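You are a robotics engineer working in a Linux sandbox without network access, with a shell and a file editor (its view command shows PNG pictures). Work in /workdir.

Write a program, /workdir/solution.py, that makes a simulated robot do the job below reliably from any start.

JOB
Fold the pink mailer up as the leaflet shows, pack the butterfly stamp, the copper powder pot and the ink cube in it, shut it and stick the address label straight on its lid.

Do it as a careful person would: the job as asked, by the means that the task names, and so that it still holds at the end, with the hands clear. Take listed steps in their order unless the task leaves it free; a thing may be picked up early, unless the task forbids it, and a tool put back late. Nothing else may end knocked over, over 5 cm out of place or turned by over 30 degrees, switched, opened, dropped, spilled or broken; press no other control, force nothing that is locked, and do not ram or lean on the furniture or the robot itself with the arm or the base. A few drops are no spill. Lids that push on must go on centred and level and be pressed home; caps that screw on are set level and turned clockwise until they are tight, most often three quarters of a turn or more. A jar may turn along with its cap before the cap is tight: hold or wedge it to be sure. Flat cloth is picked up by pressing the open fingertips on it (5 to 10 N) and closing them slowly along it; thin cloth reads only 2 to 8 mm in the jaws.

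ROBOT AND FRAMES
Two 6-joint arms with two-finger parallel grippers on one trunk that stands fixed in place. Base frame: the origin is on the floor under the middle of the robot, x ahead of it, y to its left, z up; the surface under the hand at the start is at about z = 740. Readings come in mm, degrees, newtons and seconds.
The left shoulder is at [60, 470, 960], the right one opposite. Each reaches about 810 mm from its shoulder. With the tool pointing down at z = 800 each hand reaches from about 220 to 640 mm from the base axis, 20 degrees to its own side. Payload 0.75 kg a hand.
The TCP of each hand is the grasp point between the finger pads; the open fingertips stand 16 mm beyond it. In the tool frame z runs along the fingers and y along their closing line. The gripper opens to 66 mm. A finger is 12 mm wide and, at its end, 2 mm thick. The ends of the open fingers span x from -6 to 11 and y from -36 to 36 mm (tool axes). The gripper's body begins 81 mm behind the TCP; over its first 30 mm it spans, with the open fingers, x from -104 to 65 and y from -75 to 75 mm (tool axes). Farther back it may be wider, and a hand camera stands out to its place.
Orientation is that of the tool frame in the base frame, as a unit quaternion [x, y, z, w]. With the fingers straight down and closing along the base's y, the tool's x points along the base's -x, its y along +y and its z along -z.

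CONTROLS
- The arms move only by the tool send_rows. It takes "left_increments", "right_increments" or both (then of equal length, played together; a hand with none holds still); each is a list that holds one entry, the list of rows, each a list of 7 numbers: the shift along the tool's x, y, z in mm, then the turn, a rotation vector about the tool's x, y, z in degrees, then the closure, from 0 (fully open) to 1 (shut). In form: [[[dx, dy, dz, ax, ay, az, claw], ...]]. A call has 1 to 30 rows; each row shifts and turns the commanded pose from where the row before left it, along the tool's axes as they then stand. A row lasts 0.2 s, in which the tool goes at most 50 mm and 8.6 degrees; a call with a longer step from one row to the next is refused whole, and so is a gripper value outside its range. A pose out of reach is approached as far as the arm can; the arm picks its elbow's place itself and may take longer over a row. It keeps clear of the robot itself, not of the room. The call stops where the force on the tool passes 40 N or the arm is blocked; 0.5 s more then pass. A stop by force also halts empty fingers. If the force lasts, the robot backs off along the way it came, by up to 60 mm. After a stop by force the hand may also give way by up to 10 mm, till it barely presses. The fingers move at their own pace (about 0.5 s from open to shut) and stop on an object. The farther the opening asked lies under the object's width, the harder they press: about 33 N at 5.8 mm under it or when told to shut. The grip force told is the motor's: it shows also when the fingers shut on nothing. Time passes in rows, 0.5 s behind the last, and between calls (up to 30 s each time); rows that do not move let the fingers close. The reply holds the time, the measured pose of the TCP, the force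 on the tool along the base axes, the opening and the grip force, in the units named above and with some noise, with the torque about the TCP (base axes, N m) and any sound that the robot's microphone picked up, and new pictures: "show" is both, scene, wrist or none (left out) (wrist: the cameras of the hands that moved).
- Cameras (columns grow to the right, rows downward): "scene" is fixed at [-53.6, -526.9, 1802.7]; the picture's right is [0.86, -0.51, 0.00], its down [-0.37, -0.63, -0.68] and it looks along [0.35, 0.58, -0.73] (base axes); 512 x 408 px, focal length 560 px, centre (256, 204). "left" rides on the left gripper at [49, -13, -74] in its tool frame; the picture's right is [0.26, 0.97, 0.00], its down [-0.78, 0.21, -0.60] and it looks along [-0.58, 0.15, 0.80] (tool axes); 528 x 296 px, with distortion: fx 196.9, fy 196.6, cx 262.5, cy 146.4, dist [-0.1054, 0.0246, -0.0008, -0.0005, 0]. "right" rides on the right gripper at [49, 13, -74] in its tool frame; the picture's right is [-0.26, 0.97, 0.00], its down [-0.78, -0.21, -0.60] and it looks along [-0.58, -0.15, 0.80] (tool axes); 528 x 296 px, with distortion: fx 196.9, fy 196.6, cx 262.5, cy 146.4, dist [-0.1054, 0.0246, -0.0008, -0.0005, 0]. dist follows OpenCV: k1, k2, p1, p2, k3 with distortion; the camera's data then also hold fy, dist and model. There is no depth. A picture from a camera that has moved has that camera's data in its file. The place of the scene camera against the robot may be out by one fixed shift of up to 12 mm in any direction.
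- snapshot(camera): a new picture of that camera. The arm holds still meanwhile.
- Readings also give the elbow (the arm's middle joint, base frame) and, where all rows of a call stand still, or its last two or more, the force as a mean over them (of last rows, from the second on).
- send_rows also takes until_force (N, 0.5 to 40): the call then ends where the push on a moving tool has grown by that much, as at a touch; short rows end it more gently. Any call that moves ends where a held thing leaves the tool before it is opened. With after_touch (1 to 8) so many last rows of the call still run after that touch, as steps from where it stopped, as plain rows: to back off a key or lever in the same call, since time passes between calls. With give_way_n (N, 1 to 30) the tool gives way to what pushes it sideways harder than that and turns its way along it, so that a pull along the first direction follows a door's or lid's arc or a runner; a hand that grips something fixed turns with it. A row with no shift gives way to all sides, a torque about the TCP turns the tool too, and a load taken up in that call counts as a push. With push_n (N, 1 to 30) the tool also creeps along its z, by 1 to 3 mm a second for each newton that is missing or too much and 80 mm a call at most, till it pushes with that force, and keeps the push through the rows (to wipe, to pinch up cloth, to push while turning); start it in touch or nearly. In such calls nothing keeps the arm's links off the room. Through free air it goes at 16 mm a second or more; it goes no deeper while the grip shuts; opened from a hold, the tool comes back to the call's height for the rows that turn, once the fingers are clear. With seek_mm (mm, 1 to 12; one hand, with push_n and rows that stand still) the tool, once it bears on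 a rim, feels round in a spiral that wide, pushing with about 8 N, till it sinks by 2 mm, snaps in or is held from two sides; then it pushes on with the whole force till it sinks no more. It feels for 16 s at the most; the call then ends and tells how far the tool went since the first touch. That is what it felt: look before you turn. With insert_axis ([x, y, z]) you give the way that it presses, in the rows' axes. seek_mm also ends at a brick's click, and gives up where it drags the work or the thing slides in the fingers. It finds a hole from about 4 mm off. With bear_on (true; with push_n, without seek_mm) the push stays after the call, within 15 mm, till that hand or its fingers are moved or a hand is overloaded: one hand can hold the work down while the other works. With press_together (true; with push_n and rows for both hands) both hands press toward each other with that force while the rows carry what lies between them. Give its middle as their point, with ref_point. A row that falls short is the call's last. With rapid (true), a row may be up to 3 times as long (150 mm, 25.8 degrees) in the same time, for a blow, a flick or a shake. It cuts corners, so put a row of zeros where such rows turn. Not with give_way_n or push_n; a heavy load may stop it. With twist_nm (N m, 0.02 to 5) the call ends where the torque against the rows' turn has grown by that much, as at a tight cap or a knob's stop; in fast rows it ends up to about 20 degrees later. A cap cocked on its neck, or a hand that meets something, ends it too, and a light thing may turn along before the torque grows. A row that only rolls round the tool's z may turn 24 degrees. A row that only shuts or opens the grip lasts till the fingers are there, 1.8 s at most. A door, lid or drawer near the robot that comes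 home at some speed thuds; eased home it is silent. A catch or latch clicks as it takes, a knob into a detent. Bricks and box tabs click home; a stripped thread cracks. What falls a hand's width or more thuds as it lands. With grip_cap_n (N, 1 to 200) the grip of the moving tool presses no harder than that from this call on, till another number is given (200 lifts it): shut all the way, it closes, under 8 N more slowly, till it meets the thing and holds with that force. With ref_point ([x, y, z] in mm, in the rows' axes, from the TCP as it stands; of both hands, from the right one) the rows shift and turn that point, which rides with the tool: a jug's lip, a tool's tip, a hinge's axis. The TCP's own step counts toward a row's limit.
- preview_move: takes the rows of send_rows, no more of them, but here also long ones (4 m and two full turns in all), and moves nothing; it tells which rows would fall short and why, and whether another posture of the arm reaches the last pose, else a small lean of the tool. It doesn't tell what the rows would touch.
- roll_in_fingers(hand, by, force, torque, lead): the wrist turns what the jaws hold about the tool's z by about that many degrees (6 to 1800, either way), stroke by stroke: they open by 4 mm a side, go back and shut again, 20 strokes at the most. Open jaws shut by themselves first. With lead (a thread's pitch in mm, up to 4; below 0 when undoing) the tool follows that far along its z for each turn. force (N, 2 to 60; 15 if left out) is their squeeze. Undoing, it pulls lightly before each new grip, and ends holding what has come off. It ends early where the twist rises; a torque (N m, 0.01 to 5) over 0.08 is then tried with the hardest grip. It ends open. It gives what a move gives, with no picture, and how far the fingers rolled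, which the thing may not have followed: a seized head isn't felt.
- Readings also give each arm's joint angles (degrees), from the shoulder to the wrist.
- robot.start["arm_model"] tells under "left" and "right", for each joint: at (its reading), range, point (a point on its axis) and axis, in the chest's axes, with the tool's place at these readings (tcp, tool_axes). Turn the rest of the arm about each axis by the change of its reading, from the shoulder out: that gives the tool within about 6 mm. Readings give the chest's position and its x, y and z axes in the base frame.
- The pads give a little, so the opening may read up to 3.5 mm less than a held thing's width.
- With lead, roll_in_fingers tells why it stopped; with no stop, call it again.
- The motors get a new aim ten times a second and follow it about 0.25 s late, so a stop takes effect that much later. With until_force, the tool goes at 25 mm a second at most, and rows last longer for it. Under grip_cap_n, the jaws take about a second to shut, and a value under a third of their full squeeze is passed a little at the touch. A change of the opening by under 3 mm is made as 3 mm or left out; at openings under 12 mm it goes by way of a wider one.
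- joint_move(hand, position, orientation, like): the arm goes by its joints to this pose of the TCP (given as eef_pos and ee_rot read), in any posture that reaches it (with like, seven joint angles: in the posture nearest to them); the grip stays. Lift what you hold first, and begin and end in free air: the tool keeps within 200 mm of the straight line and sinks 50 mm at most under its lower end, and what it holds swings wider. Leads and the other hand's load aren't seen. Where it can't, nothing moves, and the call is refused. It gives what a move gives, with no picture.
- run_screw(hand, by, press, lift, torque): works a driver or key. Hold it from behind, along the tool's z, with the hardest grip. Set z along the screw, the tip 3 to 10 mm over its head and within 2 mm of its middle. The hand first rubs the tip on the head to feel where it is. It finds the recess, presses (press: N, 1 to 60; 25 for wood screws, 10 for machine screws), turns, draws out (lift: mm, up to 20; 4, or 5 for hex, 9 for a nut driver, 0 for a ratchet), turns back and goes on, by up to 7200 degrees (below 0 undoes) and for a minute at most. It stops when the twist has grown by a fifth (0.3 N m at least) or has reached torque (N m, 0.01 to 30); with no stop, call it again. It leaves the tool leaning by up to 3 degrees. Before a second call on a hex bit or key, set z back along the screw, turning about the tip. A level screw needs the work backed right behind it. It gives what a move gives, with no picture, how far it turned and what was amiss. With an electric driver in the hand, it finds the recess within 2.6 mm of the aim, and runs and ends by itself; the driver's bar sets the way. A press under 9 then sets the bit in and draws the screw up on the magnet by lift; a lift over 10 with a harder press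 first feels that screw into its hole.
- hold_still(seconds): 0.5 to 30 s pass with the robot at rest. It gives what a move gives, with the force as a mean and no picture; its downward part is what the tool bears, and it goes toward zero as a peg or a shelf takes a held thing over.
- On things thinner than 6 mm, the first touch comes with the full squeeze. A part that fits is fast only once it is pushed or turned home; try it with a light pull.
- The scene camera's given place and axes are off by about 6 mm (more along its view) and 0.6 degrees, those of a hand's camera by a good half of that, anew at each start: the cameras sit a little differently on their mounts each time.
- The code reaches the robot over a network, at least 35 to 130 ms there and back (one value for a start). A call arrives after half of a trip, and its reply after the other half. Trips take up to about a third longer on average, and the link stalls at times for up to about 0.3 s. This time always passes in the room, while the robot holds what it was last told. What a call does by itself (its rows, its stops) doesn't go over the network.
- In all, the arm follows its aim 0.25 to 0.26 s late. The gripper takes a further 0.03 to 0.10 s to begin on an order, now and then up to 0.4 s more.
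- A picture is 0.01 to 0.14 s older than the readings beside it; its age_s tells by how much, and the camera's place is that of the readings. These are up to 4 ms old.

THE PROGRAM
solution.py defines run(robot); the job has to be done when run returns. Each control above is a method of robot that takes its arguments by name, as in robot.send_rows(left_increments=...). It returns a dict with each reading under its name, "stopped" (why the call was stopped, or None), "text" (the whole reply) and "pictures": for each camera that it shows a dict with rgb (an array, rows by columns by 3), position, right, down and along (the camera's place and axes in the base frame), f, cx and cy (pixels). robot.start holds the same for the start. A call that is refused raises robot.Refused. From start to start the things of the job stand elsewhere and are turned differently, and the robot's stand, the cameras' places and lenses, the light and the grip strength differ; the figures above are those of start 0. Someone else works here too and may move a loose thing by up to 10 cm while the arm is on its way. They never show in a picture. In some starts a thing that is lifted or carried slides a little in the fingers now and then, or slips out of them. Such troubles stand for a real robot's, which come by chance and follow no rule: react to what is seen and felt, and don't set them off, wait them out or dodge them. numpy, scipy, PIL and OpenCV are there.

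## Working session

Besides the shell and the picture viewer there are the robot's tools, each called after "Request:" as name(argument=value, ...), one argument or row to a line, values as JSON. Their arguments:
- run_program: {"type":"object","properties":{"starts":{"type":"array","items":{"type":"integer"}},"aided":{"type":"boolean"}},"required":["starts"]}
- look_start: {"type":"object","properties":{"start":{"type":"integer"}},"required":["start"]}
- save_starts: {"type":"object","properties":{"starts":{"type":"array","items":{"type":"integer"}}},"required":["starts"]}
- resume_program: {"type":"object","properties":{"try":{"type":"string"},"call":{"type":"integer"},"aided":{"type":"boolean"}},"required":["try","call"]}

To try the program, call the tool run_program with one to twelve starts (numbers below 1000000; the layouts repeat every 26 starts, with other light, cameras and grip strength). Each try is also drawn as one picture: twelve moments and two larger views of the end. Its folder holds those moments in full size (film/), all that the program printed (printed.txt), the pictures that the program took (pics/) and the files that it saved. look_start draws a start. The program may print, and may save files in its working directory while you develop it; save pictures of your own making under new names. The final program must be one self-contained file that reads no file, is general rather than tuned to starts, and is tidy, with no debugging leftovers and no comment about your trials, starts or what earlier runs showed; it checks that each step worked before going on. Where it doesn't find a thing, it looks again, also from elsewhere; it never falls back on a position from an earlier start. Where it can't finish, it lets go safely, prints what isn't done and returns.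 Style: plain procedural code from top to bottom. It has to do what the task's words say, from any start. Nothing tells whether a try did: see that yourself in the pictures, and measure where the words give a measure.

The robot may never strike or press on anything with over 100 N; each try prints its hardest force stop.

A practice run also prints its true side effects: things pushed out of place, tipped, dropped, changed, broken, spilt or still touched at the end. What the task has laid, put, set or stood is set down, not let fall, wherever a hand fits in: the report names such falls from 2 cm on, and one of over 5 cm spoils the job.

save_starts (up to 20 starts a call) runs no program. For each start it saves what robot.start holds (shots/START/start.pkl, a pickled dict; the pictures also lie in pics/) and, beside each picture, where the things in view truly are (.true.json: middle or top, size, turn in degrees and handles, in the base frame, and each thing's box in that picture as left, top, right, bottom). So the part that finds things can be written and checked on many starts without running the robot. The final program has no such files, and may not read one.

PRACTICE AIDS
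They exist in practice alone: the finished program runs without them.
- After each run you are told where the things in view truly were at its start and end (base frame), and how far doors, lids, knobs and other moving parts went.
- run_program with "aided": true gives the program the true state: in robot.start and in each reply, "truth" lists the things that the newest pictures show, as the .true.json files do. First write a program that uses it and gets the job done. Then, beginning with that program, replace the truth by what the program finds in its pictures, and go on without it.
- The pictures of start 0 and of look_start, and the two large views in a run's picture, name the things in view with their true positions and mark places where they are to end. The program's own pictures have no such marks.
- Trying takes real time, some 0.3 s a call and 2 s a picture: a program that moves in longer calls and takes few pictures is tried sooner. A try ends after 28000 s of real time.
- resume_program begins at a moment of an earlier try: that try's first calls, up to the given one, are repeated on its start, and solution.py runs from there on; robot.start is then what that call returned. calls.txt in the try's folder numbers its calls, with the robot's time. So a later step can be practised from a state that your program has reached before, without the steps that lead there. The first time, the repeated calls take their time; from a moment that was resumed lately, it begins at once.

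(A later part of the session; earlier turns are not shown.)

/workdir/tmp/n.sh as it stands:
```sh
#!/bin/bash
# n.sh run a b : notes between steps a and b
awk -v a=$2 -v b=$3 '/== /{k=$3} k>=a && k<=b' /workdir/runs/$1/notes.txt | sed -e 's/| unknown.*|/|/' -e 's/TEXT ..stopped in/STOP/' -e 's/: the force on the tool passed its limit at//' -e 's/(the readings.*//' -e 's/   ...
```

Request:
run_program(
  starts=[0,19,16,10,23,22,1,3],
  aided=true,
)

```text
start 0: the program ran to its end; ended at 899 s after 453 calls; force stops 0; side effects: kit box left back ear is still touched; kit box left front ear is still touched; picture: runs/067_start0/film.png
truly, at the start (base frame, mm): pink mailer middle [328.0, 163.0, 741.0], turned -86.0 degrees; butterfly stamp middle [546.0, 392.0, 752.0], turned 32.0 degrees; pink mailer inside top [332.0, 163.0, 743.0], turned -86.0 degrees; copper powder pot middle [277.0, 418.0, 758.0], turned -10.0 degrees; ink cube middle [353.0, 412.0, 750.0], turned 131.0 degrees; address label middle [466.0, -140.0, 815.0], turned -53.0 degrees; pink mailer left inner wall middle [316.0, 336.0, 741.0], turned to -0.0 degrees (shut 90.0, open 0.0); pink mailer left wall top middle [318.0, 307.0, 741.0], turned to -0.0 degrees (shut 90.0, open 0.0); pink mailer left back ear middle [397.0, 275.0, 741.0], turned to 0.0 degrees (shut 90.0, open 0.0); pink mailer left outer wall middle [320.0, 278.0, 741.0], turned to -0.0 degrees (shut 90.0, open 0.0); pink mailer right inner wall middle [340.0, -11.0, 741.0], turned to -0.0 degrees (shut 90.0, open 0.0); pink mailer right wall top middle [338.0, 18.0, 741.0], turned to -0.0 degrees (shut 90.0, open 0.0); pink mailer right front ear middle [259.0, 51.0, 741.0], turned to -0.0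 degrees (shut 90.0, open 0.0); pink mailer right outer wall middle [336.0, 48.0, 741.0], turned to -0.0 degrees (shut 90.0, open 0.0); pink mailer left lid wing middle [476.0, 270.0, 741.0], turned to 0.0 degrees (shut 90.0, open 0.0); pink mailer left front ear middle [244.0, 265.0, 741.0], turned to -0.0 degrees (shut 90.0, open 0.0)
truly, at the end (base frame, mm): pink mailer middle [388.0, 146.0, 741.0], turned -89.0 degrees; butterfly stamp middle [546.0, 392.0, 752.0], turned 32.0 degrees; pink mailer inside top [392.0, 146.0, 743.0], turned -89.0 degrees; copper powder pot middle [277.0, 418.0, 758.0], turned -10.0 degrees; ink cube middle [353.0, 412.0, 750.0], turned 131.0 degrees; address label middle [466.0, -140.0, 815.0], turned -53.0 degrees; pink mailer left back ear middle [420.0, 232.0, 770.0], turned to 89.1 degrees (shut 90.0, open 0.0); pink mailer left outer wall middle [385.0, 261.0, 742.0], turned to 0.8 degrees (shut 90.0, open 0.0); pink mailer left front ear middle [352.0, 236.0, 770.0], turned to 75.6 degrees (shut 90.0, open 0.0); pink mailer left wall top middle [385.0, 291.0, 742.0], turned to 0.1 degrees (shut 90.0, open 0.0); pink mailer left lid wing middle [457.0, 244.0, 843.0], turned to 0.0 degrees (shut 90.0, open 0.0); pink mailer back wall middle [444.0, 147.0, 768.0], turned to 79.2 degrees (shut 90.0, open 0.0); pink mailer left inner wall middle [384.0, 320.0, 743.0], turned to -0.0 degrees (shut 90.0, open 0.0); pink mailer lid middle [459.0, 148.0, 843.0], turned to -0.6 degrees (shut 90.0, open 0.0); pink mailer front wall middle [332.0, 145.0, 767.0], turned to 80.4 degrees (shut 90.0, open 0.0); pink mailer right back ear middle [424.0, 63.0, 770.0], turned to 91.8 degrees (shut 90.0, open 0.0)
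truly, parts that move: pink mailer left inner wall turns from 90 (shut) to 0 (open) degrees: -0 at the start, -0 to -0 on the way, -0 at the end; pink mailer left wall top turns from 90 (shut) to 0 (open) degrees: -0 at the start, -0 to 0.2 on the way, 0.1 at the end; pink mailer left back ear turns from 90 (shut) to 0 (open) degrees: 0 at the start, 0 to 172 on the way, 89.1 at the end; pink mailer left outer wall turns from 90 (shut) to 0 (open) degrees: -0 at the start, -0 to 6 on the way, 0.8 at the end; pink mailer right inner wall turns from 90 (shut) to 0 (open) degrees: -0 at the start, -0 to 120.5 on the way, 71.9 at the end; pink mailer right wall top turns from 90 (shut) to 0 (open) degrees: -0 at the start, -0 to 89.4 on the way, 37.7 at the end; pink mailer right front ear turns from 90 (shut) to 0 (open) degrees: -0 at the start, -20.3 to 169.4 on the way, 87.4 at the end; pink mailer right outer wall turns from 90 (shut) to 0 (open) degrees: -0 at the start, -0 to 92.3 on the way, 41.6 at the end
step 12 (set the mailer square) took 2 tries
FAILED step 14 could not roll the right side over at call 453: [388. 147. -88.] F=89 B=80 Lfe=85 Lbe=91 Rfe=85 Rbe=91 Rout=43 Rtop=82 Rin=16

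start 19: the program ran to its end; ended at 960 s after 467 calls; force stops 1, the hardest at 55 N; side effects: kit box left back ear is still touched; picture: runs/067_start19/film.png
truly, at the start (base frame, mm): pink mailer middle [303.0, 123.0, 741.0], turned -113.0 degrees; butterfly stamp middle [346.0, 401.0, 752.0], turned 148.0 degrees; pink mailer inside top [307.0, 122.0, 743.0], turned -113.0 degrees; copper powder pot middle [551.0, 281.0, 758.0], turned -150.0 degrees; ink cube middle [292.0, 492.0, 750.0], turned 126.0 degrees; address label middle [429.0, -179.0, 815.0], turned -91.0 degrees; pink mailer right outer wall middle [259.0, 18.0, 741.0], turned to -0.0 degrees (shut 90.0, open 0.0); pink mailer right wall top middle [247.0, -10.0, 741.0], turned to -0.0 degrees (shut 90.0, open 0.0); pink mailer right back ear middle [332.0, -5.0, 741.0], turned to 0.0 degrees (shut 90.0, open 0.0); pink mailer right inner wall middle [236.0, -37.0, 741.0], turned to -0.0 degrees (shut 90.0, open 0.0); pink mailer right front ear middle [191.0, 54.0, 741.0], turned to -0.0 degrees (shut 90.0, open 0.0); pink mailer back wall middle [375.0, 93.0, 741.0], turned to -0.0 degrees (shut 90.0, open 0.0); pink mailer right lid wing middle [409.0, -25.0, 741.0], turned to 0.0 degrees (shut 90.0, open 0.0); pink mailer front wall middle [232.0, 154.0, 741.0], turned to 0.0 degrees (shut 90.0, open 0.0); pink mailer lid middle [446.0, 63.0, 741.0], turned to -0.0 degrees (shut 90.0, open 0.0); pink mailer left back ear middle [416.0, 192.0, 741.0], turned to 0.0 degrees (shut 90.0, open 0.0)
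truly, at the end (base frame, mm): pink mailer middle [371.0, 144.0, 742.0], turned -90.0 degrees; butterfly stamp middle [346.0, 401.0, 752.0], turned 148.0 degrees; pink mailer inside top [375.0, 144.0, 743.0], turned -90.0 degrees; copper powder pot middle [551.0, 281.0, 758.0], turned -150.0 degrees; address label middle [429.0, -179.0, 815.0], turned -91.0 degrees; pink mailer left back ear middle [404.0, 229.0, 769.0], turned to 90.3 degrees (shut 90.0, open 0.0); pink mailer left outer wall middle [372.0, 259.0, 742.0], turned to 1.0 degrees (shut 90.0, open 0.0); pink mailer left front ear middle [341.0, 230.0, 768.0], turned to 88.6 degrees (shut 90.0, open 0.0); pink mailer left wall top middle [372.0, 289.0, 742.0], turned to 0.0 degrees (shut 90.0, open 0.0); pink mailer left lid wing middle [435.0, 241.0, 844.0], turned to 0.0 degrees (shut 90.0, open 0.0); pink mailer back wall middle [426.0, 144.0, 769.0], turned to 84.1 degrees (shut 90.0, open 0.0); pink mailer left inner wall middle [372.0, 318.0, 742.0], turned to -0.0 degrees (shut 90.0, open 0.0); pink mailer front wall middle [318.0, 145.0, 768.0], turned to 86.9 degrees (shut 90.0, open 0.0); pink mailer lid middle [434.0, 145.0, 844.0], turned to -0.6 degrees (shut 90.0, open 0.0); pink mailer right back ear middle [403.0, 60.0, 770.0], turned to 91.8 degrees (shut 90.0, open 0.0); pink mailer tuck flap middle [442.0, 145.0, 917.0], turned to -0.0 degrees (shut 90.0, open 0.0)
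truly, parts that move: pink mailer right outer wall turns from 90 (shut) to 0 (open) degrees: -0 at the start, -0 to 94.6 on the way, 48.2 at the end; pink mailer right wall top turns from 90 (shut) to 0 (open) degrees: -0 at the start, -0 to 74 on the way, 34.9 at the end; pink mailer right back ear turns from 90 (shut) to 0 (open) degrees: 0 at the start, 0 to 172 on the way, 91.8 at the end; pink mailer right inner wall turns from 90 (shut) to 0 (open) degrees: -0 at the start, -7.5 to 119.2 on the way, 70.1 at the end; pink mailer right front ear turns from 90 (shut) to 0 (open) degrees: -0 at the start, -68.9 to 169.6 on the way, 90.7 at the end; pink mailer back wall turns from 90 (shut) to 0 (open) degrees: -0 at the start, -0 to 86 on the way, 84.1 at the end; pink mailer right lid wing turns from 90 (shut) to 0 (open) degrees: 0 at the start, 0 to 0 on the way, 0 at the end; pink mailer front wall turns from 90 (shut) to 0 (open) degrees: 0 at the start, 0 to 158.5 on the way, 86.9 at the end
Trouble while trying to crease the right side: stopped in row 10 (right hand): the force on the tool passed its limit at 55 N (the readings are from after the stop); the commanded pose is now the measured one
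step 13 (crease the right side) took 2 tries
FAILED step 14 could not roll the right side over at call 467: [368. 145. -90.] F=89 B=84 Lfe=85 Lbe=91 Rfe=85 Rbe=91 Rout=49 Rtop=79 Rin=12

start 16: the program ran to its end; ended at 1368 s after 647 calls; force stops 0; side effects: none; picture: runs/067_start16/film.png
truly, at the start (base frame, mm): pink mailer middle [285.0, -89.0, 741.0], turned -92.0 degrees; butterfly stamp middle [455.0, 141.0, 752.0], turned -155.0 degrees; pink mailer inside top [289.0, -89.0, 743.0], turned -92.0 degrees; copper powder pot middle [325.0, 283.0, 758.0], turned 96.0 degrees; ink cube middle [526.0, 238.0, 750.0], turned 178.0 degrees; address label middle [413.0, -360.0, 815.0], turned -123.0 degrees; pink mailer back wall middle [363.0, -92.0, 741.0], turned to -0.0 degrees (shut 90.0, open 0.0); pink mailer right back ear middle [359.0, -199.0, 741.0], turned to 0.0 degrees (shut 90.0, open 0.0); pink mailer right outer wall middle [282.0, -204.0, 741.0], turned to -0.0 degrees (shut 90.0, open 0.0); pink mailer lid middle [440.0, -94.0, 741.0], turned to -0.0 degrees (shut 90.0, open 0.0); pink mailer right wall top middle [281.0, -234.0, 741.0], turned to -0.0 degrees (shut 90.0, open 0.0); pink mailer right lid wing middle [437.0, -190.0, 741.0], turned to 0.0 degrees (shut 90.0, open 0.0); pink mailer front wall middle [208.0, -87.0, 741.0], turned to 0.0 degrees (shut 90.0, open 0.0); pink mailer left inner wall middle [291.0, 84.0, 741.0], turned to 0.0 degrees (shut 90.0, open 0.0); pink mailer left back ear middle [365.0, 16.0, 741.0], turned to 0.0 degrees (shut 90.0, open 0.0); pink mailer right front ear middle [205.0, -194.0, 741.0], turned to -0.0 degrees (shut 90.0, open 0.0)
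truly, at the end (base frame, mm): address label middle [413.0, -360.0, 815.0], turned -123.0 degrees; pink mailer left wall top middle [408.0, 94.0, 795.0], turned to 88.1 degrees (shut 90.0, open 0.0); pink mailer right wall top middle [417.0, -76.0, 794.0], turned to 92.2 degrees (shut 90.0, open 0.0); pink mailer left outer wall middle [408.0, 98.0, 768.0], turned to 89.5 degrees (shut 90.0, open 0.0); pink mailer left lid wing middle [409.0, 82.0, 774.0], turned to 103.3 degrees (shut 90.0, open 0.0); pink mailer left inner wall middle [408.0, 91.0, 769.0], turned to 91.1 degrees (shut 90.0, open 0.0); pink mailer right outer wall middle [417.0, -79.0, 768.0], turned to 89.5 degrees (shut 90.0, open 0.0); pink mailer right lid wing middle [417.0, -66.0, 773.0], turned to 96.0 degrees (shut 90.0, open 0.0); pink mailer right inner wall middle [416.0, -72.0, 769.0], turned to 87.0 degrees (shut 90.0, open 0.0); pink mailer lid middle [413.0, 9.0, 792.0], turned to 91.4 degrees (shut 90.0, open 0.0); pink mailer front wall middle [361.0, 7.0, 768.0], turned to 89.3 degrees (shut 90.0, open 0.0); pink mailer back wall middle [463.0, 12.0, 768.0], turned to 91.1 degrees (shut 90.0, open 0.0); label feeder middle [445.0, -381.0, 777.0], turned -123.0 degrees; mailer leaflet middle [700.0, -55.0, 873.0], turned -90.0 degrees
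truly, parts that move: pink mailer back wall turns from 90 (shut) to 0 (open) degrees: -0 at the start, -0 to 91.7 on the way, 91.1 at the end; pink mailer right back ear turns from 90 (shut) to 0 (open) degrees: 0 at the start, 0 to 172 on the way, 89.4 at the end; pink mailer right outer wall turns from 90 (shut) to 0 (open) degrees: -0 at the start, -0 to 90.7 on the way, 89.5 at the end; pink mailer lid turns from 90 (shut) to 0 (open) degrees: -0 at the start, -0.9 to 91.5 on the way, 91.4 at the end; pink mailer right wall top turns from 90 (shut) to 0 (open) degrees: -0 at the start, -0 to 99.2 on the way, 92.2 at the end; pink mailer right lid wing turns from 90 (shut) to 0 (open) degrees: 0 at the start, 0 to 172 on the way, 96 at the end; pink mailer front wall turns from 90 (shut) to 0 (open) degrees: 0 at the start, 0 to 160.9 on the way, 89.3 at the end; pink mailer left inner wall turns from 90 (shut) to 0 (open) degrees: 0 at the start, 0 to 106.3 on the way, 91.1 at the end
FAILED step 23 could not shut the lid at call 647: [408.   8. -87.] F=88 B=88 lid=84 tuck=90 Lfe=88 Lbe=88 Lout=90 Ltop=90 Lin=90 Lwing=103 Rfe=88 Rbe=88 Rout=90 Rtop=90 Rin=90 Rwing=98

start 10: the program ran to its end; ended at 1395 s after 676 calls; force stops 0; side effects: none; picture: runs/067_start10/film.png
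truly, at the start (base frame, mm): pink mailer middle [316.0, -63.0, 741.0], turned -88.0 degrees; butterfly stamp middle [586.0, 356.0, 752.0], turned -90.0 degrees; pink mailer inside top [320.0, -63.0, 743.0], turned -88.0 degrees; copper powder pot middle [471.0, 275.0, 758.0], turned -93.0 degrees; ink cube middle [518.0, 415.0, 750.0], turned 48.0 degrees; address label middle [407.0, -310.0, 815.0], turned -114.0 degrees; pink mailer front wall middle [239.0, -66.0, 741.0], turned to 0.0 degrees (shut 90.0, open 0.0); pink mailer left front ear middle [236.0, 41.0, 741.0], turned to -0.0 degrees (shut 90.0, open 0.0); pink mailer left outer wall middle [312.0, 52.0, 741.0], turned to -0.0 degrees (shut 90.0, open 0.0); pink mailer back wall middle [394.0, -60.0, 741.0], turned to -0.0 degrees (shut 90.0, open 0.0); pink mailer left inner wall middle [310.0, 111.0, 741.0], turned to -0.0 degrees (shut 90.0, open 0.0); pink mailer right front ear middle [243.0, -173.0, 741.0], turned to -0.0 degrees (shut 90.0, open 0.0); pink mailer right outer wall middle [320.0, -178.0, 741.0], turned to -0.0 degrees (shut 90.0, open 0.0); pink mailer left wall top middle [311.0, 82.0, 741.0], turned to -0.0 degrees (shut 90.0, open 0.0); pink mailer left back ear middle [389.0, 47.0, 741.0], turned to 0.0 degrees (shut 90.0, open 0.0); pink mailer right back ear middle [397.0, -168.0, 741.0], turned to 0.0 degrees (shut 90.0, open 0.0)
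truly, at the end (base frame, mm): address label middle [408.0, -8.0, 794.0], turned -86.0 degrees; label feeder middle [443.0, -326.0, 777.0], turned -114.0 degrees; pink mailer left wall top middle [400.0, 97.0, 794.0], turned to 94.3 degrees (shut 90.0, open 0.0); pink mailer left outer wall middle [400.0, 100.0, 768.0], turned to 89.5 degrees (shut 90.0, open 0.0); pink mailer right wall top middle [410.0, -74.0, 795.0], turned to 81.0 degrees (shut 90.0, open 0.0); pink mailer left inner wall middle [400.0, 93.0, 768.0], turned to 84.9 degrees (shut 90.0, open 0.0); pink mailer left lid wing middle [401.0, 84.0, 774.0], turned to 103.3 degrees (shut 90.0, open 0.0); pink mailer right inner wall middle [410.0, -70.0, 770.0], turned to 98.1 degrees (shut 90.0, open 0.0); pink mailer lid middle [406.0, 12.0, 792.0], turned to 91.5 degrees (shut 90.0, open 0.0); pink mailer front wall middle [353.0, 8.0, 768.0], turned to 89.3 degrees (shut 90.0, open 0.0)
truly, parts that move: pink mailer front wall turns from 90 (shut) to 0 (open) degrees: 0 at the start, 0 to 161.4 on the way, 89.3 at the end; pink mailer left front ear turns from 90 (shut) to 0 (open) degrees: -0 at the start, -78.9 to 162.3 on the way, 89.4 at the end; pink mailer left outer wall turns from 90 (shut) to 0 (open) degrees: -0 at the start, -0 to 90.5 on the way, 89.5 at the end; pink mailer back wall turns from 90 (shut) to 0 (open) degrees: -0 at the start, -0 to 91.8 on the way, 91.2 at the end; pink mailer left inner wall turns from 90 (shut) to 0 (open) degrees: -0 at the start, -0 to 105.1 on the way, 84.9 at the end; pink mailer right front ear turns from 90 (shut) to 0 (open) degrees: -0 at the start, -78.9 to 166.5 on the way, 89.4 at the end; pink mailer right outer wall turns from 90 (shut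) to 0 (open) degrees: -0 at the start, -0 to 90.5 on the way, 89.5 at the end; pink mailer left wall top turns from 90 (shut) to 0 (open) degrees: -0 at the start, -0 to 99.8 on the way, 94.3 at the end
ended after step 24, call 676, 1935 s real

start 23: the program ran to its end; ended at 1449 s after 665 calls; force stops 0; side effects: none; picture: runs/067_start23/film.png
truly, at the start (base frame, mm): pink mailer middle [332.0, -33.0, 741.0], turned -118.0 degrees; butterfly stamp middle [455.0, 206.0, 752.0], turned 76.0 degrees; pink mailer inside top [335.0, -35.0, 743.0], turned -118.0 degrees; copper powder pot middle [380.0, 243.0, 758.0], turned -6.0 degrees; ink cube middle [293.0, 287.0, 750.0], turned -74.0 degrees; address label middle [508.0, -315.0, 815.0], turned -87.0 degrees; pink mailer right outer wall middle [277.0, -134.0, 741.0], turned to -0.0 degrees (shut 90.0, open 0.0); pink mailer right front ear middle [213.0, -91.0, 741.0], turned to -0.0 degrees (shut 90.0, open 0.0); pink mailer front wall middle [264.0, 4.0, 741.0], turned to 0.0 degrees (shut 90.0, open 0.0); pink mailer right wall top middle [263.0, -161.0, 741.0], turned to -0.0 degrees (shut 90.0, open 0.0); pink mailer right back ear middle [348.0, -164.0, 741.0], turned to 0.0 degrees (shut 90.0, open 0.0); pink mailer back wall middle [401.0, -71.0, 741.0], turned to -0.0 degrees (shut 90.0, open 0.0); pink mailer right inner wall middle [249.0, -186.0, 741.0], turned to 0.0 degrees (shut 90.0, open 0.0); pink mailer left inner wall middle [415.0, 119.0, 741.0], turned to -0.0 degrees (shut 90.0, open 0.0); pink mailer left front ear middle [316.0, 97.0, 741.0], turned to -0.0 degrees (shut 90.0, open 0.0); pink mailer left outer wall middle [387.0, 68.0, 741.0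], turned to -0.0 degrees (shut 90.0, open 0.0)
truly, at the end (base frame, mm): address label middle [508.0, -315.0, 815.0], turned -87.0 degrees; pink mailer left wall top middle [409.0, 95.0, 794.0], turned to 94.1 degrees (shut 90.0, open 0.0); pink mailer right wall top middle [422.0, -75.0, 794.0], turned to 93.0 degrees (shut 90.0, open 0.0); pink mailer left outer wall middle [409.0, 98.0, 768.0], turned to 89.5 degrees (shut 90.0, open 0.0); pink mailer left lid wing middle [411.0, 82.0, 774.0], turned to 103.3 degrees (shut 90.0, open 0.0); pink mailer left inner wall middle [409.0, 91.0, 768.0], turned to 85.1 degrees (shut 90.0, open 0.0); pink mailer right outer wall middle [422.0, -78.0, 768.0], turned to 89.5 degrees (shut 90.0, open 0.0); pink mailer right lid wing middle [422.0, -63.0, 774.0], turned to 101.7 degrees (shut 90.0, open 0.0); pink mailer right inner wall middle [422.0, -71.0, 768.0], turned to 86.2 degrees (shut 90.0, open 0.0); pink mailer lid middle [416.0, 10.0, 792.0], turned to 91.5 degrees (shut 90.0, open 0.0); pink mailer front wall middle [364.0, 6.0, 768.0], turned to 89.3 degrees (shut 90.0, open 0.0); pink mailer back wall middle [466.0, 14.0, 768.0], turned to 91.1 degrees (shut 90.0, open 0.0); label feeder middle [546.0, -313.0, 777.0], turned -87.0 degrees; mailer leaflet middle [700.0, -5.0, 873.0], turned -90.0 degrees
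truly, parts that move: pink mailer right outer wall turns from 90 (shut) to 0 (open) degrees: -0 at the start, -0 to 90.4 on the way, 89.5 at the end; pink mailer right front ear turns from 90 (shut) to 0 (open) degrees: -0 at the start, -76 to 169.9 on the way, 89.4 at the end; pink mailer front wall turns from 90 (shut) to 0 (open) degrees: 0 at the start, 0 to 160.4 on the way, 89.3 at the end; pink mailer right wall top turns from 90 (shut) to 0 (open) degrees: -0 at the start, -0 to 99.2 on the way, 93 at the end; pink mailer right back ear turns from 90 (shut) to 0 (open) degrees: 0 at the start, 0 to 172 on the way, 89.4 at the end; pink mailer back wall turns from 90 (shut) to 0 (open) degrees: -0 at the start, -0 to 92 on the way, 91.1 at the end; pink mailer right inner wall turns from 90 (shut) to 0 (open) degrees: 0 at the start, 0 to 108.3 on the way, 86.2 at the end; pink mailer left inner wall turns from 90 (shut) to 0 (open) degrees: -0 at the start, -0 to 106 on the way, 85.1 at the end
step 4 (turn the blank) took 3 tries
FAILED step 23 could not shut the lid at call 665: [411.  11. -85.] F=88 B=88 lid=84 tuck=90 Lfe=88 Lbe=88 Lout=90 Ltop=90 Lin=90 Lwing=104 Rfe=88 Rbe=88 Rout=90 Rtop=90 Rin=90 Rwing=101

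start 22: the program ran to its end; ended at 1445 s after 694 calls; force stops 0; side effects: none; picture: runs/067_start22/film.png
truly, at the start (base frame, mm): pink mailer middle [332.0, 89.0, 741.0], turned -122.0 degrees; butterfly stamp middle [531.0, 355.0, 752.0], turned 36.0 degrees; pink mailer inside top [336.0, 87.0, 743.0], turned -122.0 degrees; copper powder pot middle [339.0, 298.0, 758.0], turned -120.0 degrees; ink cube middle [413.0, 411.0, 750.0], turned 118.0 degrees; address label middle [361.0, -252.0, 815.0], turned -82.0 degrees; pink mailer left front ear middle [324.0, 221.0, 741.0], turned to -0.0 degrees (shut 90.0, open 0.0); pink mailer left inner wall middle [424.0, 237.0, 741.0], turned to -0.0 degrees (shut 90.0, open 0.0); pink mailer right outer wall middle [272.0, -9.0, 741.0], turned to -0.0 degrees (shut 90.0, open 0.0); pink mailer left wall top middle [409.0, 212.0, 741.0], turned to -0.0 degrees (shut 90.0, open 0.0); pink mailer right wall top middle [256.0, -34.0, 741.0], turned to -0.0 degrees (shut 90.0, open 0.0); pink mailer right back ear middle [341.0, -43.0, 741.0], turned to 0.0 degrees (shut 90.0, open 0.0); pink mailer right inner wall middle [241.0, -59.0, 741.0], turned to 0.0 degrees (shut 90.0, open 0.0); pink mailer left outer wall middle [393.0, 187.0, 741.0], turned to -0.0 degrees (shut 90.0, open 0.0); pink mailer right front ear middle [211.0, 39.0, 741.0], turned to -0.0 degrees (shut 90.0, open 0.0); pink mailer back wall middle [399.0, 48.0, 741.0], turned to -0.0 degrees (shut 90.0, open 0.0)
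truly, at the end (base frame, mm): address label middle [413.0, -19.0, 794.0], turned -87.0 degrees; label feeder middle [399.0, -246.0, 777.0], turned -83.0 degrees; pink mailer left wall top middle [404.0, 89.0, 795.0], turned to 86.3 degrees (shut 90.0, open 0.0); pink mailer right wall top middle [412.0, -81.0, 795.0], turned to 88.8 degrees (shut 90.0, open 0.0); pink mailer left outer wall middle [404.0, 92.0, 768.0], turned to 89.5 degrees (shut 90.0, open 0.0); pink mailer right outer wall middle [412.0, -85.0, 768.0], turned to 89.5 degrees (shut 90.0, open 0.0); pink mailer left inner wall middle [404.0, 85.0, 769.0], turned to 92.9 degrees (shut 90.0, open 0.0); pink mailer right inner wall middle [412.0, -77.0, 769.0], turned to 90.4 degrees (shut 90.0, open 0.0); pink mailer right lid wing middle [412.0, -69.0, 773.0], turned to 101.2 degrees (shut 90.0, open 0.0); pink mailer left lid wing middle [405.0, 76.0, 774.0], turned to 103.3 degrees (shut 90.0, open 0.0); pink mailer front wall middle [356.0, 1.0, 768.0], turned to 89.3 degrees (shut 90.0, open 0.0); pink mailer lid middle [408.0, 4.0, 792.0], turned to 91.5 degrees (shut 90.0, open 0.0)
truly, parts that move: pink mailer left front ear turns from 90 (shut) to 0 (open) degrees: -0 at the start, -24.9 to 170.7 on the way, 89.4 at the end; pink mailer left inner wall turns from 90 (shut) to 0 (open) degrees: -0 at the start, -0.1 to 106.3 on the way, 92.9 at the end; pink mailer right outer wall turns from 90 (shut) to 0 (open) degrees: -0 at the start, -0 to 90.5 on the way, 89.5 at the end; pink mailer left wall top turns from 90 (shut) to 0 (open) degrees: -0 at the start, -0 to 99.6 on the way, 86.3 at the end; pink mailer right wall top turns from 90 (shut) to 0 (open) degrees: -0 at the start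, -0 to 90.2 on the way, 88.8 at the end; pink mailer right back ear turns from 90 (shut) to 0 (open) degrees: 0 at the start, 0 to 172 on the way, 89.4 at the end; pink mailer right inner wall turns from 90 (shut) to 0 (open) degrees: 0 at the start, 0 to 109.8 on the way, 90.4 at the end; pink mailer left outer wall turns from 90 (shut) to 0 (open) degrees: -0 at the start, -0 to 90.6 on the way, 89.5 at the end
step 4 (turn the blank) took 3 tries
step 23 (shut the lid) took 2 tries
ended after step 24, call 694, 2072 s real

start 1: the program ran to its end; ended at 1464 s after 690 calls; force stops 0; side effects: none; picture: runs/067_start1/film.png
truly, at the start (base frame, mm): pink mailer middle [357.0, -11.0, 741.0], turned -63.0 degrees; butterfly stamp middle [574.0, 283.0, 752.0], turned 64.0 degrees; pink mailer inside top [360.0, -9.0, 743.0], turned -63.0 degrees; copper powder pot middle [419.0, 319.0, 758.0], turned -157.0 degrees; ink cube middle [307.0, 289.0, 750.0], turned 61.0 degrees; address label middle [432.0, -408.0, 815.0], turned -91.0 degrees; pink mailer front wall middle [287.0, -46.0, 741.0], turned to 0.0 degrees (shut 90.0, open 0.0); pink mailer left front ear middle [240.0, 50.0, 741.0], turned to -0.0 degrees (shut 90.0, open 0.0); pink mailer right front ear middle [337.0, -141.0, 741.0], turned to -0.0 degrees (shut 90.0, open 0.0); pink mailer left outer wall middle [305.0, 92.0, 741.0], turned to -0.0 degrees (shut 90.0, open 0.0); pink mailer right outer wall middle [408.0, -114.0, 741.0], turned to -0.0 degrees (shut 90.0, open 0.0); pink mailer left wall top middle [291.0, 118.0, 741.0], turned to -0.0 degrees (shut 90.0, open 0.0); pink mailer back wall middle [426.0, 24.0, 741.0], turned to -0.0 degrees (shut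 90.0, open 0.0); pink mailer right wall top middle [422.0, -140.0, 741.0], turned to -0.0 degrees (shut 90.0, open 0.0); pink mailer left inner wall middle [278.0, 144.0, 741.0], turned to -0.0 degrees (shut 90.0, open 0.0); pink mailer left back ear middle [377.0, 119.0, 741.0], turned to 0.0 degrees (shut 90.0, open 0.0)
truly, at the end (base frame, mm): address label middle [412.0, -18.0, 794.0], turned -85.0 degrees; label feeder middle [470.0, -409.0, 777.0], turned -91.0 degrees; pink mailer left wall top middle [400.0, 91.0, 794.0], turned to 94.2 degrees (shut 90.0, open 0.0); pink mailer left outer wall middle [399.0, 94.0, 768.0], turned to 89.5 degrees (shut 90.0, open 0.0); pink mailer right wall top middle [414.0, -79.0, 795.0], turned to 88.1 degrees (shut 90.0, open 0.0); pink mailer left lid wing middle [401.0, 78.0, 774.0], turned to 103.3 degrees (shut 90.0, open 0.0); pink mailer right inner wall middle [413.0, -75.0, 769.0], turned to 91.2 degrees (shut 90.0, open 0.0); pink mailer lid middle [407.0, 6.0, 792.0], turned to 91.5 degrees (shut 90.0, open 0.0); pink mailer front wall middle [355.0, 1.0, 768.0], turned to 89.3 degrees (shut 90.0, open 0.0)
truly, parts that move: pink mailer front wall turns from 90 (shut) to 0 (open) degrees: 0 at the start, 0 to 161.3 on the way, 89.3 at the end; pink mailer left front ear turns from 90 (shut) to 0 (open) degrees: -0 at the start, -78.8 to 163.1 on the way, 89.4 at the end; pink mailer right front ear turns from 90 (shut) to 0 (open) degrees: -0 at the start, -78.8 to 172 on the way, 89.5 at the end; pink mailer left outer wall turns from 90 (shut) to 0 (open) degrees: -0 at the start, -0 to 90.4 on the way, 89.5 at the end; pink mailer right outer wall turns from 90 (shut) to 0 (open) degrees: -0 at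 the start, -0 to 90.5 on the way, 89.5 at the end; pink mailer left wall top turns from 90 (shut) to 0 (open) degrees: -0 at the start, -0 to 98.8 on the way, 94.2 at the end; pink mailer back wall turns from 90 (shut) to 0 (open) degrees: -0 at the start, -0 to 91.3 on the way, 91.1 at the end; pink mailer right wall top turns from 90 (shut) to 0 (open) degrees: -0 at the start, -0 to 98.9 on the way, 88.1 at the end
step 4 (turn the blank) took 3 tries
step 23 (shut the lid) took 3 tries
ended after step 24, call 690, 2040 s real

start 3: the program ran to its end; ended at 905 s after 437 calls; force stops 0; side effects: kit box left back ear is still touched; kit box left front ear is still touched; picture: runs/067_start3/film.png
truly, at the start (base frame, mm): pink mailer middle [334.0, 90.0, 741.0], turned -117.0 degrees; butterfly stamp middle [308.0, 331.0, 752.0], turned 8.0 degrees; pink mailer inside top [338.0, 88.0, 743.0], turned -117.0 degrees; copper powder pot middle [473.0, 387.0, 758.0], turned -101.0 degrees; ink cube middle [511.0, 316.0, 750.0], turned -158.0 degrees; address label middle [561.0, -263.0, 815.0], turned -81.0 degrees; pink mailer right back ear middle [354.0, -40.0, 741.0], turned to 0.0 degrees (shut 90.0, open 0.0); pink mailer back wall middle [404.0, 55.0, 741.0], turned to -0.0 degrees (shut 90.0, open 0.0); pink mailer right outer wall middle [282.0, -12.0, 741.0], turned to -0.0 degrees (shut 90.0, open 0.0); pink mailer right wall top middle [268.0, -39.0, 741.0], turned to -0.0 degrees (shut 90.0, open 0.0); pink mailer right lid wing middle [429.0, -66.0, 741.0], turned to 0.0 degrees (shut 90.0, open 0.0); pink mailer left inner wall middle [413.0, 245.0, 741.0], turned to -0.0 degrees (shut 90.0, open 0.0);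 pink mailer lid middle [472.0, 20.0, 741.0], turned to -0.0 degrees (shut 90.0, open 0.0); pink mailer left wall top middle [400.0, 219.0, 741.0], turned to -0.0 degrees (shut 90.0, open 0.0); pink mailer right inner wall middle [255.0, -65.0, 741.0], turned to -0.0 degrees (shut 90.0, open 0.0); pink mailer left front ear middle [315.0, 220.0, 741.0], turned to -0.0 degrees (shut 90.0, open 0.0)
truly, at the end (base frame, mm): pink mailer middle [400.0, 82.0, 742.0], turned -87.0 degrees; butterfly stamp middle [308.0, 331.0, 752.0], turned 8.0 degrees; pink mailer inside top [404.0, 82.0, 743.0], turned -87.0 degrees; copper powder pot middle [473.0, 387.0, 758.0], turned -101.0 degrees; ink cube middle [511.0, 316.0, 750.0], turned -158.0 degrees; address label middle [561.0, -263.0, 815.0], turned -81.0 degrees; pink mailer left back ear middle [428.0, 169.0, 770.0], turned to 88.3 degrees (shut 90.0, open 0.0); pink mailer left outer wall middle [393.0, 197.0, 742.0], turned to 0.8 degrees (shut 90.0, open 0.0); pink mailer left front ear middle [362.0, 169.0, 769.0], turned to 79.1 degrees (shut 90.0, open 0.0); pink mailer left wall top middle [392.0, 227.0, 742.0], turned to 0.0 degrees (shut 90.0, open 0.0); pink mailer left lid wing middle [461.0, 182.0, 844.0], turned to 0.0 degrees (shut 90.0, open 0.0); pink mailer back wall middle [455.0, 85.0, 768.0], turned to 81.6 degrees (shut 90.0, open 0.0); pink mailer left inner wall middle [390.0, 256.0, 743.0], turned to -0.1 degrees (shut 90.0, open 0.0); pink mailer lid middle [467.0, 86.0, 843.0], turned to -0.4 degrees (shut 90.0, open 0.0); pink mailer front wall middle [345.0, 79.0, 767.0], turned to 82.0 degrees (shut 90.0, open 0.0); pink mailer right back ear middle [437.0, 0.0, 770.0], turned to 91.3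 degrees (shut 90.0, open 0.0)
truly, parts that move: pink mailer right back ear turns from 90 (shut) to 0 (open) degrees: 0 at the start, 0 to 172 on the way, 91.3 at the end; pink mailer back wall turns from 90 (shut) to 0 (open) degrees: -0 at the start, -0 to 86.2 on the way, 81.6 at the end; pink mailer right outer wall turns from 90 (shut) to 0 (open) degrees: -0 at the start, -0.1 to 93.1 on the way, 52.3 at the end; pink mailer right wall top turns from 90 (shut) to 0 (open) degrees: -0 at the start, -0 to 90.7 on the way, 28.7 at the end; pink mailer right lid wing turns from 90 (shut) to 0 (open) degrees: 0 at the start, 0 to 0 on the way, 0 at the end; pink mailer left inner wall turns from 90 (shut) to 0 (open) degrees: -0 at the start, -0.1 to -0 on the way, -0.1 at the end; pink mailer lid turns from 90 (shut) to 0 (open) degrees: -0 at the start, -0.5 to 0.1 on the way, -0.4 at the end; pink mailer left wall top turns from 90 (shut) to 0 (open) degrees: -0 at the start, -0 to 0.1 on the way, 0 at the end
step 4 (turn the blank) took 3 tries
Trouble while trying to roll the right side over: the inner wall has not come round
FAILED step 14 could not roll the right side over at call 437: [399.  79. -86.] F=88 B=82 Lfe=85 Lbe=91 Rfe=85 Rbe=91 Rout=54 Rtop=74 Rin=10
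```

```bash
cd /workdir && for r in 0 19 3; do echo "#### $r"; tmp/n.sh 067_start$r 12 14 210 | head -32; done
```

```text
#### 0
 258 == 12 set the mailer square
 263 [387 121 -85] Lfe=85 Rfe=87 Lbe=90 F=73 | moved [ 3 -0 1] err [ 1 0 -0.1] B~35 | square_up:1504
 281 [390 116 -89] Lfe=85 Rfe=87 Lbe=90 F=80 | moved [ 2 -5 1] err [ 0 1 -0] B~33 F~89 | square_up:1511
 284 [390 116 -89] Lfe=85 Rfe=87 Lbe=90 F=80 | moved [ 0 0 -0] err [ 0 1 -0] B~33 F~90 | square_up:1504
 303 [394 146 -90] Lfe=85 Rfe=87 Lbe=90 F=80 | moved [-1 1 -0] err [-0 1 -0.1] B~32 F~89 | square_up:1511
 303 == 13 crease the right side
 311 [394 146 -89] Lbe=89 Lfe=85 B=83 F=80 | moved [-0 -0 1] err [-1 -1 -0.2] Rout~4 Rtop~-2 Rin~-1 | crease_side:1564
 317 probe heeled [-1 2 1] Lbe=88 Lout=6 Lfe=85 Rfe=87 B=83 T=6 | l off [-1 -2 0] w1.9 r off [ 0 1 -1] w65.9 
 321 probe up [-2 3 -1] Lbe=91 Rin=4 Rtop=6 Lfe=85 Rfe=87 Rout=82 | l off [-1 -2 0] w1.9 r off [3 6 0] w65.9 
 323 probe 70 [-2 3 -1] Lbe=91 Rin=16 Rtop=76 Lfe=85 Rfe=103 Rout=92 Rbe=110 | l off [-1 -1 0] w1.9 r off [1 7 5] w41.4 
 326 probe 118 [-3 4 -0] Lbe=89 Rin=46 Rtop=89 Rout=88 Rfe=89 Rbe=89 Lfe=83 F=84 | l off [-2 3 5] w1.9 r off [-2 6 10] w10.0 
 330 [390 149 -89] Lbe=89 Lfe=83 B=83 F=84 Rin=21 | moved [-4 3 0] err [-0 -0 -0] Rout~49 Rtop~49 | crease_side:1580
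 330 == 14 roll the right side over
 333 [390 148 -89] Lbe=90 Lfe=83 B=70 F=80 Rin=21 | moved [-0 -1 1] err [-1 -1 0.6] Rout~49 Rtop~49 | roll_side:1604
 339 probe over [-0 1 -1] Lbe=90 Rtop=68 Rin=32 Rfe=88 Rout=85 Rbe=89 Lfe=83 | l off [-2 3 3] w1.9 r off [-3 -1 1] w49.2 
 342 probe curl [-0 1 -1] Lbe=90 Rin=83 Rout=88 Rfe=89 Rtop=73 Rbe=89 Lfe=82 | l off [-3 4 6] w1.9 r off [-2 -2 4] w31.1 
 345 probe pinch [-0 1 -1] Lbe=89 Rout=90 Rin=110 Rfe=90 Rtop=70 Rbe=90 Lfe=82 | l off [-3 4 5] w1.9 r off [ 3 1 -3] w8.1 
 352 probe free [-0 2 -0] Lbe=89 Rin=65 Rtop=49 Rfe=87 Lfe=81 Rout=50 Rbe=86 | l off [-3 3 5] w1.9 r off [-1 0 -0] w33.3 
 361 [389 148 -88] Lbe=89 Lfe=81 B=80 F=82 Rbe=92 | moved [-1 -1 0] err [-0 -2 0.4] Rout~51 Rtop~70 Rin~34 | roll_side:1630
 364 [389 149 -88] Lbe=90 Lfe=81 B=67 F=80 Rbe=92 | moved [-0 1 -0] err [-1 -1 0.4] Rout~50 Rtop~67 Rin~32 | roll_side:1604
 370 probe over [-0 2 -1] Lbe=91 Rtop=45 Rin=65 Rout=85 Rfe=88 Rbe=92 Lfe=81 | l off [-3 4 3] w1.9 r off [-1 0 4] w50.7 
 373 probe curl [-0 2 -1] Rin=92 Lbe=90 Rout=90 Rtop=63 Rfe=93 Rbe=93 Lfe=80 | l off [-3 4 6] w1.9 r off [-3 1 9] w28.5 
 376 probe pinch [ 1 2 -0] Lbe=90 Rin=119 Rout=90 Rfe=90 Rtop=61 Rbe=90 Lfe=80 | l off [-4 4 6] w1.9 r off [2 2 1] w8.1 
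 383 probe free [-0 1 -0] Lbe=89 Rin=68 Rtop=47 Lfe=79 Rfe=87 Rout=51 Rbe=85 | l off [-4 3 6] w1.9 r off [-1 -1 0] w32.9 
 393 [389 148 -89] Lbe=89 Lfe=79 B=79 F=80 Rbe=92 | moved [-0 -1 -0] err [ 0 -2 0.2] Rout~53 Rtop~67 Rin~46 | roll_side:1630
 396 [388 148 -88] Lbe=90 Lfe=79 B=66 F=80 Rbe=92 | moved [-1 1 0] err [-1 -1 0.4] Rout~52 Rtop~63 Rin~43 | roll_side:1604
 400 probe over [-0 2 -2] Lbe=90 Rin=70 Rtop=42 Rout=83 Rfe=88 Rbe=92 Lfe=79 | l off [-3 4 3] w1.9 r off [ 1 0 -1] w50.0 
 403 probe curl [ 1 1 -0] Lbe=89 Rin=104 Rout=89 Rfe=89 Rtop=55 Rbe=89 Lfe=78 | l off [-3 3 6] w1.9 r off [0 2 4] w30.3 
 406 probe pinch [1 1 0] Lbe=89 Rout=90 Rin=120 Rfe=90 Rtop=59 Rbe=90 Lfe=78 | l off [-4 3 5] w1.9 r off [ 3 1 -3] w8.1 
 413 probe free [2 1 0] Lbe=89 Rin=72 Rtop=38 Rfe=87 Lfe=77 Rout=52 Rbe=86 | l off [-4 2 5] w1.9 r off [ 1 1 -0] w33.3 
 423 [388 146 -88] Lbe=89 Lfe=77 B=79 F=80 Rbe=92 | moved [ 1 -2 1] err [-1 -3 0.3] Rout~53 Rtop~67 Rin~42 | roll_side:1630
 426 [388 148 -88] Lbe=89 Lfe=77 B=66 F=80 Rbe=92 | moved [-1 2 0] err [-2 -1 0.5] Rout~52 Rtop~60 Rin~38 | roll_side:1604
#### 19
 258 == 12 set the mailer square
 263 [394 95 -88] Lfe=89 Rfe=86 Lbe=90 F=80 Rbe=92 | moved [ 0 -0 -0] err [ 1 -1 -0.4] B~34 | square_up:1504
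 282 [381 147 -89] Lfe=88 Rfe=86 Lbe=90 F=88 | moved [ 1 -3 1] err [ 1 -1 -0.2] B~32 | square_up:1511
 282 == 13 crease the right side
 290 [381 146 -87] Lbe=88 Lfe=88 B=81 F=87 | moved [-0 -0 2] err [-0 -1 0.1] Rout~2 Rtop~-2 Rin~-1 | crease_side:1564
 297 probe heeled [-3 3 2] Lbe=86 Lout=5 Lfe=88 B=81 T=5 | l off [-4 -5 0] w1.8 r off [ 8 -1 -7] w65.9 
 301 probe up [-6 4 -2] Lbe=91 Rin=3 Rtop=9 Lfe=88 Rfe=87 Rout=74 Rbe=92 | l off [-3 -3 0] w1.8 r off [ 10 2 -17] w65.9 
 303 probe 70 [-1 15 -2] Lbe=94 Rin=2 Rtop=9 Rout=95 Lfe=88 Rfe=170 Rbe=138 | l off [-12 3 -0] w1.8 r off [11 8 1] w44.6 
 305 STOP row 10 (right hand) 55 N 
 313 [372 157 -90] Lbe=92 Lfe=87 B=82 F=85 | moved [-8 11 -3] err [-1 -1 0.1] Rout~54 Rtop~2 | 
 316 [366 152 -91] Lbe=92 Lfe=87 B=70 F=85 | moved [-6 -5 -0] err [-1 -2 0.7] Rout~44 Rtop~16 Rin~16 | crease_side:1564
 323 probe heeled [-2 2 -0] Lbe=91 Lout=6 Rtop=6 Lfe=87 Rout=52 B=69 Rfe=97 T=6 | l off [-5 -5 3] w1.8 r off [ 2 -1 -1] w65.9 
 327 probe up [-4 3 -3] Lbe=94 Rtop=15 Lfe=87 Rfe=97 Rout=80 Rbe=92 | l off [-3 -5 3] w1.8 r off [ 3 3 -1] w65.9 
 329 probe 70 [-5 4 -4] Lbe=95 Rin=25 Rtop=67 Rfe=129 Lfe=87 Rout=93 Rbe=109 | l off [-3 -5 3] w1.8 r off [-1 4 5] w42.1 
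 332 probe 118 [-5 4 -4] Lbe=95 Rin=58 Rtop=74 Rout=90 Rfe=97 Rbe=94 Lfe=87 F=84 | l off [-3 -4 5] w1.8 r off [-5 3 11] w9.4 
 336 [361 155 -94] Lbe=94 Lfe=87 B=79 F=84 Rin=29 | moved [-6 3 -4] err [ 1 -1 -0] Rout~52 Rtop~47 Rin~16 | crease_side:1580
 336 == 14 roll the right side over
 339 [361 155 -94] Lbe=95 Lfe=87 B=66 F=84 Rin=29 | moved [0 0 0] err [ 0 -0 0.1] Rout~53 Rtop~46 Rin~16 | roll_side:1604
 345 probe over [ 2 -3 1] Lbe=93 Rtop=59 Rin=39 Rfe=93 Rout=91 Lfe=87 Rbe=98 | l off [-1 -3 4] w1.8 r off [-1 0 0] w49.0 
 347 STOP row 17 (right hand): the held thing left the tool; the commanded pose is now the measured one']
 350 probe curl [ 3 -3 1] Lbe=93 Rin=85 Rfe=95 Rout=90 Rtop=70 Rbe=94 Lfe=88 F=84 | l off [-2 -4 5] w1.8 r off [ 1 -1 7] w29.2 
 353 probe pinch [2 1 0] Lbe=96 Rin=111 Rout=90 Rfe=90 Rtop=69 Rbe=90 Lfe=93 | l off [-4 -3 5] w1.8 r off [ 3 0 -1] w8.6 
 360 probe free [ 4 -4 1] Lbe=93 Rin=67 Rtop=43 Rfe=90 Lfe=89 Rout=62 Rbe=87 | l off [-1 -3 5] w1.8 r off [-0 -2 -1] w33.5 
 370 [364 149 -92] Lbe=93 Lfe=89 B=81 F=84 Rbe=92 | moved [ 3 -6 2] err [-1 -2 0.4] Rout~55 Rtop~69 Rin~28 | roll_side:1630
 373 [364 149 -92] Lbe=93 Lfe=89 B=68 F=84 Rbe=92 | moved [-0 0 0] err [ 0 -1 0.4] Rout~55 Rtop~63 Rin~25 | roll_side:1604
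 379 probe over [3 2 1] Lbe=93 Rin=66 Rtop=39 Rfe=97 Rout=84 Rbe=92 Lfe=89 T=2 | l off [-2 -3 3] w1.8 r off [-2 1 5] w50.0 
 382 probe curl [2 2 1] Lbe=91 Rin=95 Rout=89 Rfe=91 Rtop=60 Rbe=90 Lfe=89 | l off [-2 -4 5] w1.8 r off [-3 2 8] w29.5 
 385 probe pinch [2 6 0] Lbe=93 Rin=112 Rout=90 Rfe=90 Rtop=68 Rbe=90 Lfe=90 | l off [-5 -3 5] w1.8 r off [-1 1 2] w8.3 
 392 probe free [3 5 1] Lbe=92 Rin=66 Lfe=89 Rtop=41 Rfe=89 Rout=53 Rbe=88 | l off [-5 -3 4] w1.8 r off [1 2 0] w33.5 
 401 [366 152 -91] Lbe=92 Lfe=89 B=83 F=84 Rbe=92 | moved [2 3 1] err [-1 -3 0.4] Rout~54 Rtop~56 Rin~68 | roll_side:1630
 404 [366 151 -91] Lbe=93 Lfe=89 B=70 F=84 Rbe=92 | moved [ 0 -1 -0] err [-1 -3 0.2] Rout~54 Rtop~49 Rin~62 | roll_side:1604
 409 probe over [ 1 2 -0] Lbe=93 Rin=66 Rtop=40 Rfe=97 Rout=82 Rbe=92 Lfe=89 | l off [-3 -3 3] w1.8 r off [ 1 -2 -1] w49.7 
#### 3
 270 == 12 set the mailer square
 275 [398 86 -87] Lfe=85 Rfe=84 Lbe=90 F=74 | moved [ 2 -1 0] err [ 1 0 -0] B~35 F~93 | square_up:1504
 291 [402 85 -88] Lfe=85 Rfe=84 Lbe=90 F=80 | moved [ 4 -1 2] err [2 0 0.5] B~33 F~88 | square_up:1511
 291 == 13 crease the right side
 301 [402 83 -88] Lbe=90 Lfe=85 B=82 F=80 | moved [ 0 -2 -0] err [ 0 -1 -0.1] Rout~3 Rtop~-2 Rin~-1 | crease_side:1564
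 307 probe heeled [-0 2 1] Lbe=89 Lout=6 Lfe=85 Rfe=84 B=82 T=6 | l off [-1 -0 1] w1.8 r off [1 1 0] w66.0 
 311 probe up [-2 4 -1] Lbe=92 Rin=4 Rtop=6 Lfe=85 Rfe=88 Rout=83 | l off [-0 1 1] w1.8 r off [1 3 0] w66.0 
 313 probe 70 [-3 4 -2] Lbe=93 Rin=12 Rtop=75 Lfe=85 Rfe=102 Rout=92 Rbe=107 | l off [-0 1 1] w1.8 r off [-1 3 5] w42.1 
 316 probe 118 [-3 4 -2] Lbe=92 Rin=45 Rtop=91 Rout=88 Rfe=89 Lfe=84 Rbe=89 F=83 | l off [-1 5 6] w1.8 r off [-4 3 8] w9.8 
 320 [398 87 -89] Lbe=92 Lfe=84 B=83 F=83 Rin=21 | moved [-4 4 -1] err [0 0 0.4] Rout~48 Rtop~49 | crease_side:1580
 320 == 14 roll the right side over
 323 [399 86 -90] Lbe=92 Lfe=83 B=71 F=80 Rin=21 | moved [ 1 -1 -0] err [ 1 -2 -0] Rout~49 Rtop~49 | roll_side:1604
 329 probe over [-1 1 0] Lbe=92 Rtop=71 Rin=26 Rout=83 Rfe=88 Rbe=89 Lfe=83 | l off [-1 5 3] w1.8 r off [1 2 2] w49.0 
 332 probe curl [-1 2 0] Lbe=92 Rin=82 Rout=88 Rfe=89 Rtop=78 Rbe=89 Lfe=83 | l off [-2 5 6] w1.8 r off [-0 0 -2] w30.4 
 335 probe pinch [-1 2 1] Rout=90 Lbe=91 Rin=111 Rfe=90 Rtop=70 Rbe=90 Lfe=82 | l off [-3 5 5] w1.8 r off [ 3 2 -2] w8.6 
 342 probe free [-0 2 1] Lbe=91 Rin=65 Rtop=50 Lfe=82 Rfe=85 Rout=51 Rbe=86 | l off [-3 5 6] w1.8 r off [ 1 1 -1] w32.6 
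 351 [398 85 -88] Lbe=91 Lfe=81 B=81 F=82 Rbe=91 | moved [-1 -1 2] err [ 1 -3 0.5] Rout~45 Rtop~82 Rin~24 | roll_side:1630
 354 [399 87 -89] Lbe=91 Lfe=81 B=68 F=80 Rbe=91 | moved [ 1 2 -1] err [ 1 -1 -0.1] Rout~42 Rtop~80 Rin~23 | roll_side:1604
 360 probe over [-1 1 0] Lbe=92 Rtop=46 Rin=63 Rout=84 Rfe=88 Rbe=91 Lfe=81 | l off [-3 6 4] w1.8 r off [ 1 -1 -1] w50.2 
 363 probe curl [-1 1 0] Lbe=91 Rin=98 Rout=89 Rfe=89 Rtop=60 Rbe=89 Lfe=81 | l off [-3 5 6] w1.8 r off [-0 -3 -0] w30.0 
 366 probe pinch [-1 1 0] Rout=90 Lbe=91 Rin=116 Rfe=90 Rtop=64 Rbe=90 Lfe=81 | l off [-3 5 5] w1.9 r off [ 4 -0 -3] w8.4 
 373 probe free [-2 1 0] Lbe=91 Rin=69 Rtop=40 Rfe=85 Lfe=80 Rout=51 Rbe=86 | l off [-2 5 5] w1.8 r off [-1 -2 -1] w33.4 
 382 [398 84 -89] Lbe=91 Lfe=80 B=80 F=81 Rbe=91 | moved [-1 -3 0] err [ 1 -3 0] Rout~45 Rtop~82 Rin~17 | roll_side:1630
 385 [398 86 -89] Lbe=91 Lfe=80 B=67 F=80 Rbe=91 | moved [-0 2 0] err [ 1 -1 0.1] Rout~43 Rtop~80 Rin~16 | roll_side:1604
 390 probe over [-1 1 -0] Lbe=92 Rin=69 Rtop=38 Rout=84 Rfe=88 Rbe=91 Lfe=80 | l off [-2 6 4] w1.8 r off [ 0 1 -0] w50.0 
 393 probe curl [-0 2 1] Lbe=91 Rin=119 Rtop=4 Rout=93 Rfe=107 Rbe=108 Lfe=80 | l off [-3 4 5] w1.8 r off [-10 2 28] w37.3 
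 394 STOP row 4 (right hand): the held thing left the tool; the commanded pose is now the measured one']
 398 probe pinch [-1 0 -0] Lbe=93 Rtop=59 Rin=120 Rout=90 Rfe=90 Rbe=90 Lfe=80 | l off [-0 5 6] w1.8 r off [ 4 2 -4] w8.2 
 405 probe free [ 1 -3 1] Lbe=90 Rin=75 Rtop=33 Rfe=85 Lfe=80 Rout=62 Rbe=87 | l off [2 5 6] w1.8 r off [ 2 3 -1] w33.1 
 415 [399 79 -87] Lbe=90 Lfe=80 B=80 F=80 Rbe=91 | moved [ 1 -6 1] err [ 1 -2 0.2] Rout~53 Rtop~77 Rin~8 | roll_side:1630
 418 [398 81 -87] Lbe=89 Lfe=80 B=67 F=80 Rbe=91 | moved [-1 1 1] err [ 0 -1 0.1] Rout~52 Rtop~74 Rin~8 | roll_side:1604
 422 probe over [-0 1 -0] Lbe=89 Rin=64 Rtop=52 Rfe=85 Rout=58 Lfe=80 Rbe=106 | l off [1 4 4] w1.8 r off [-5 0 10] w51.0 
```

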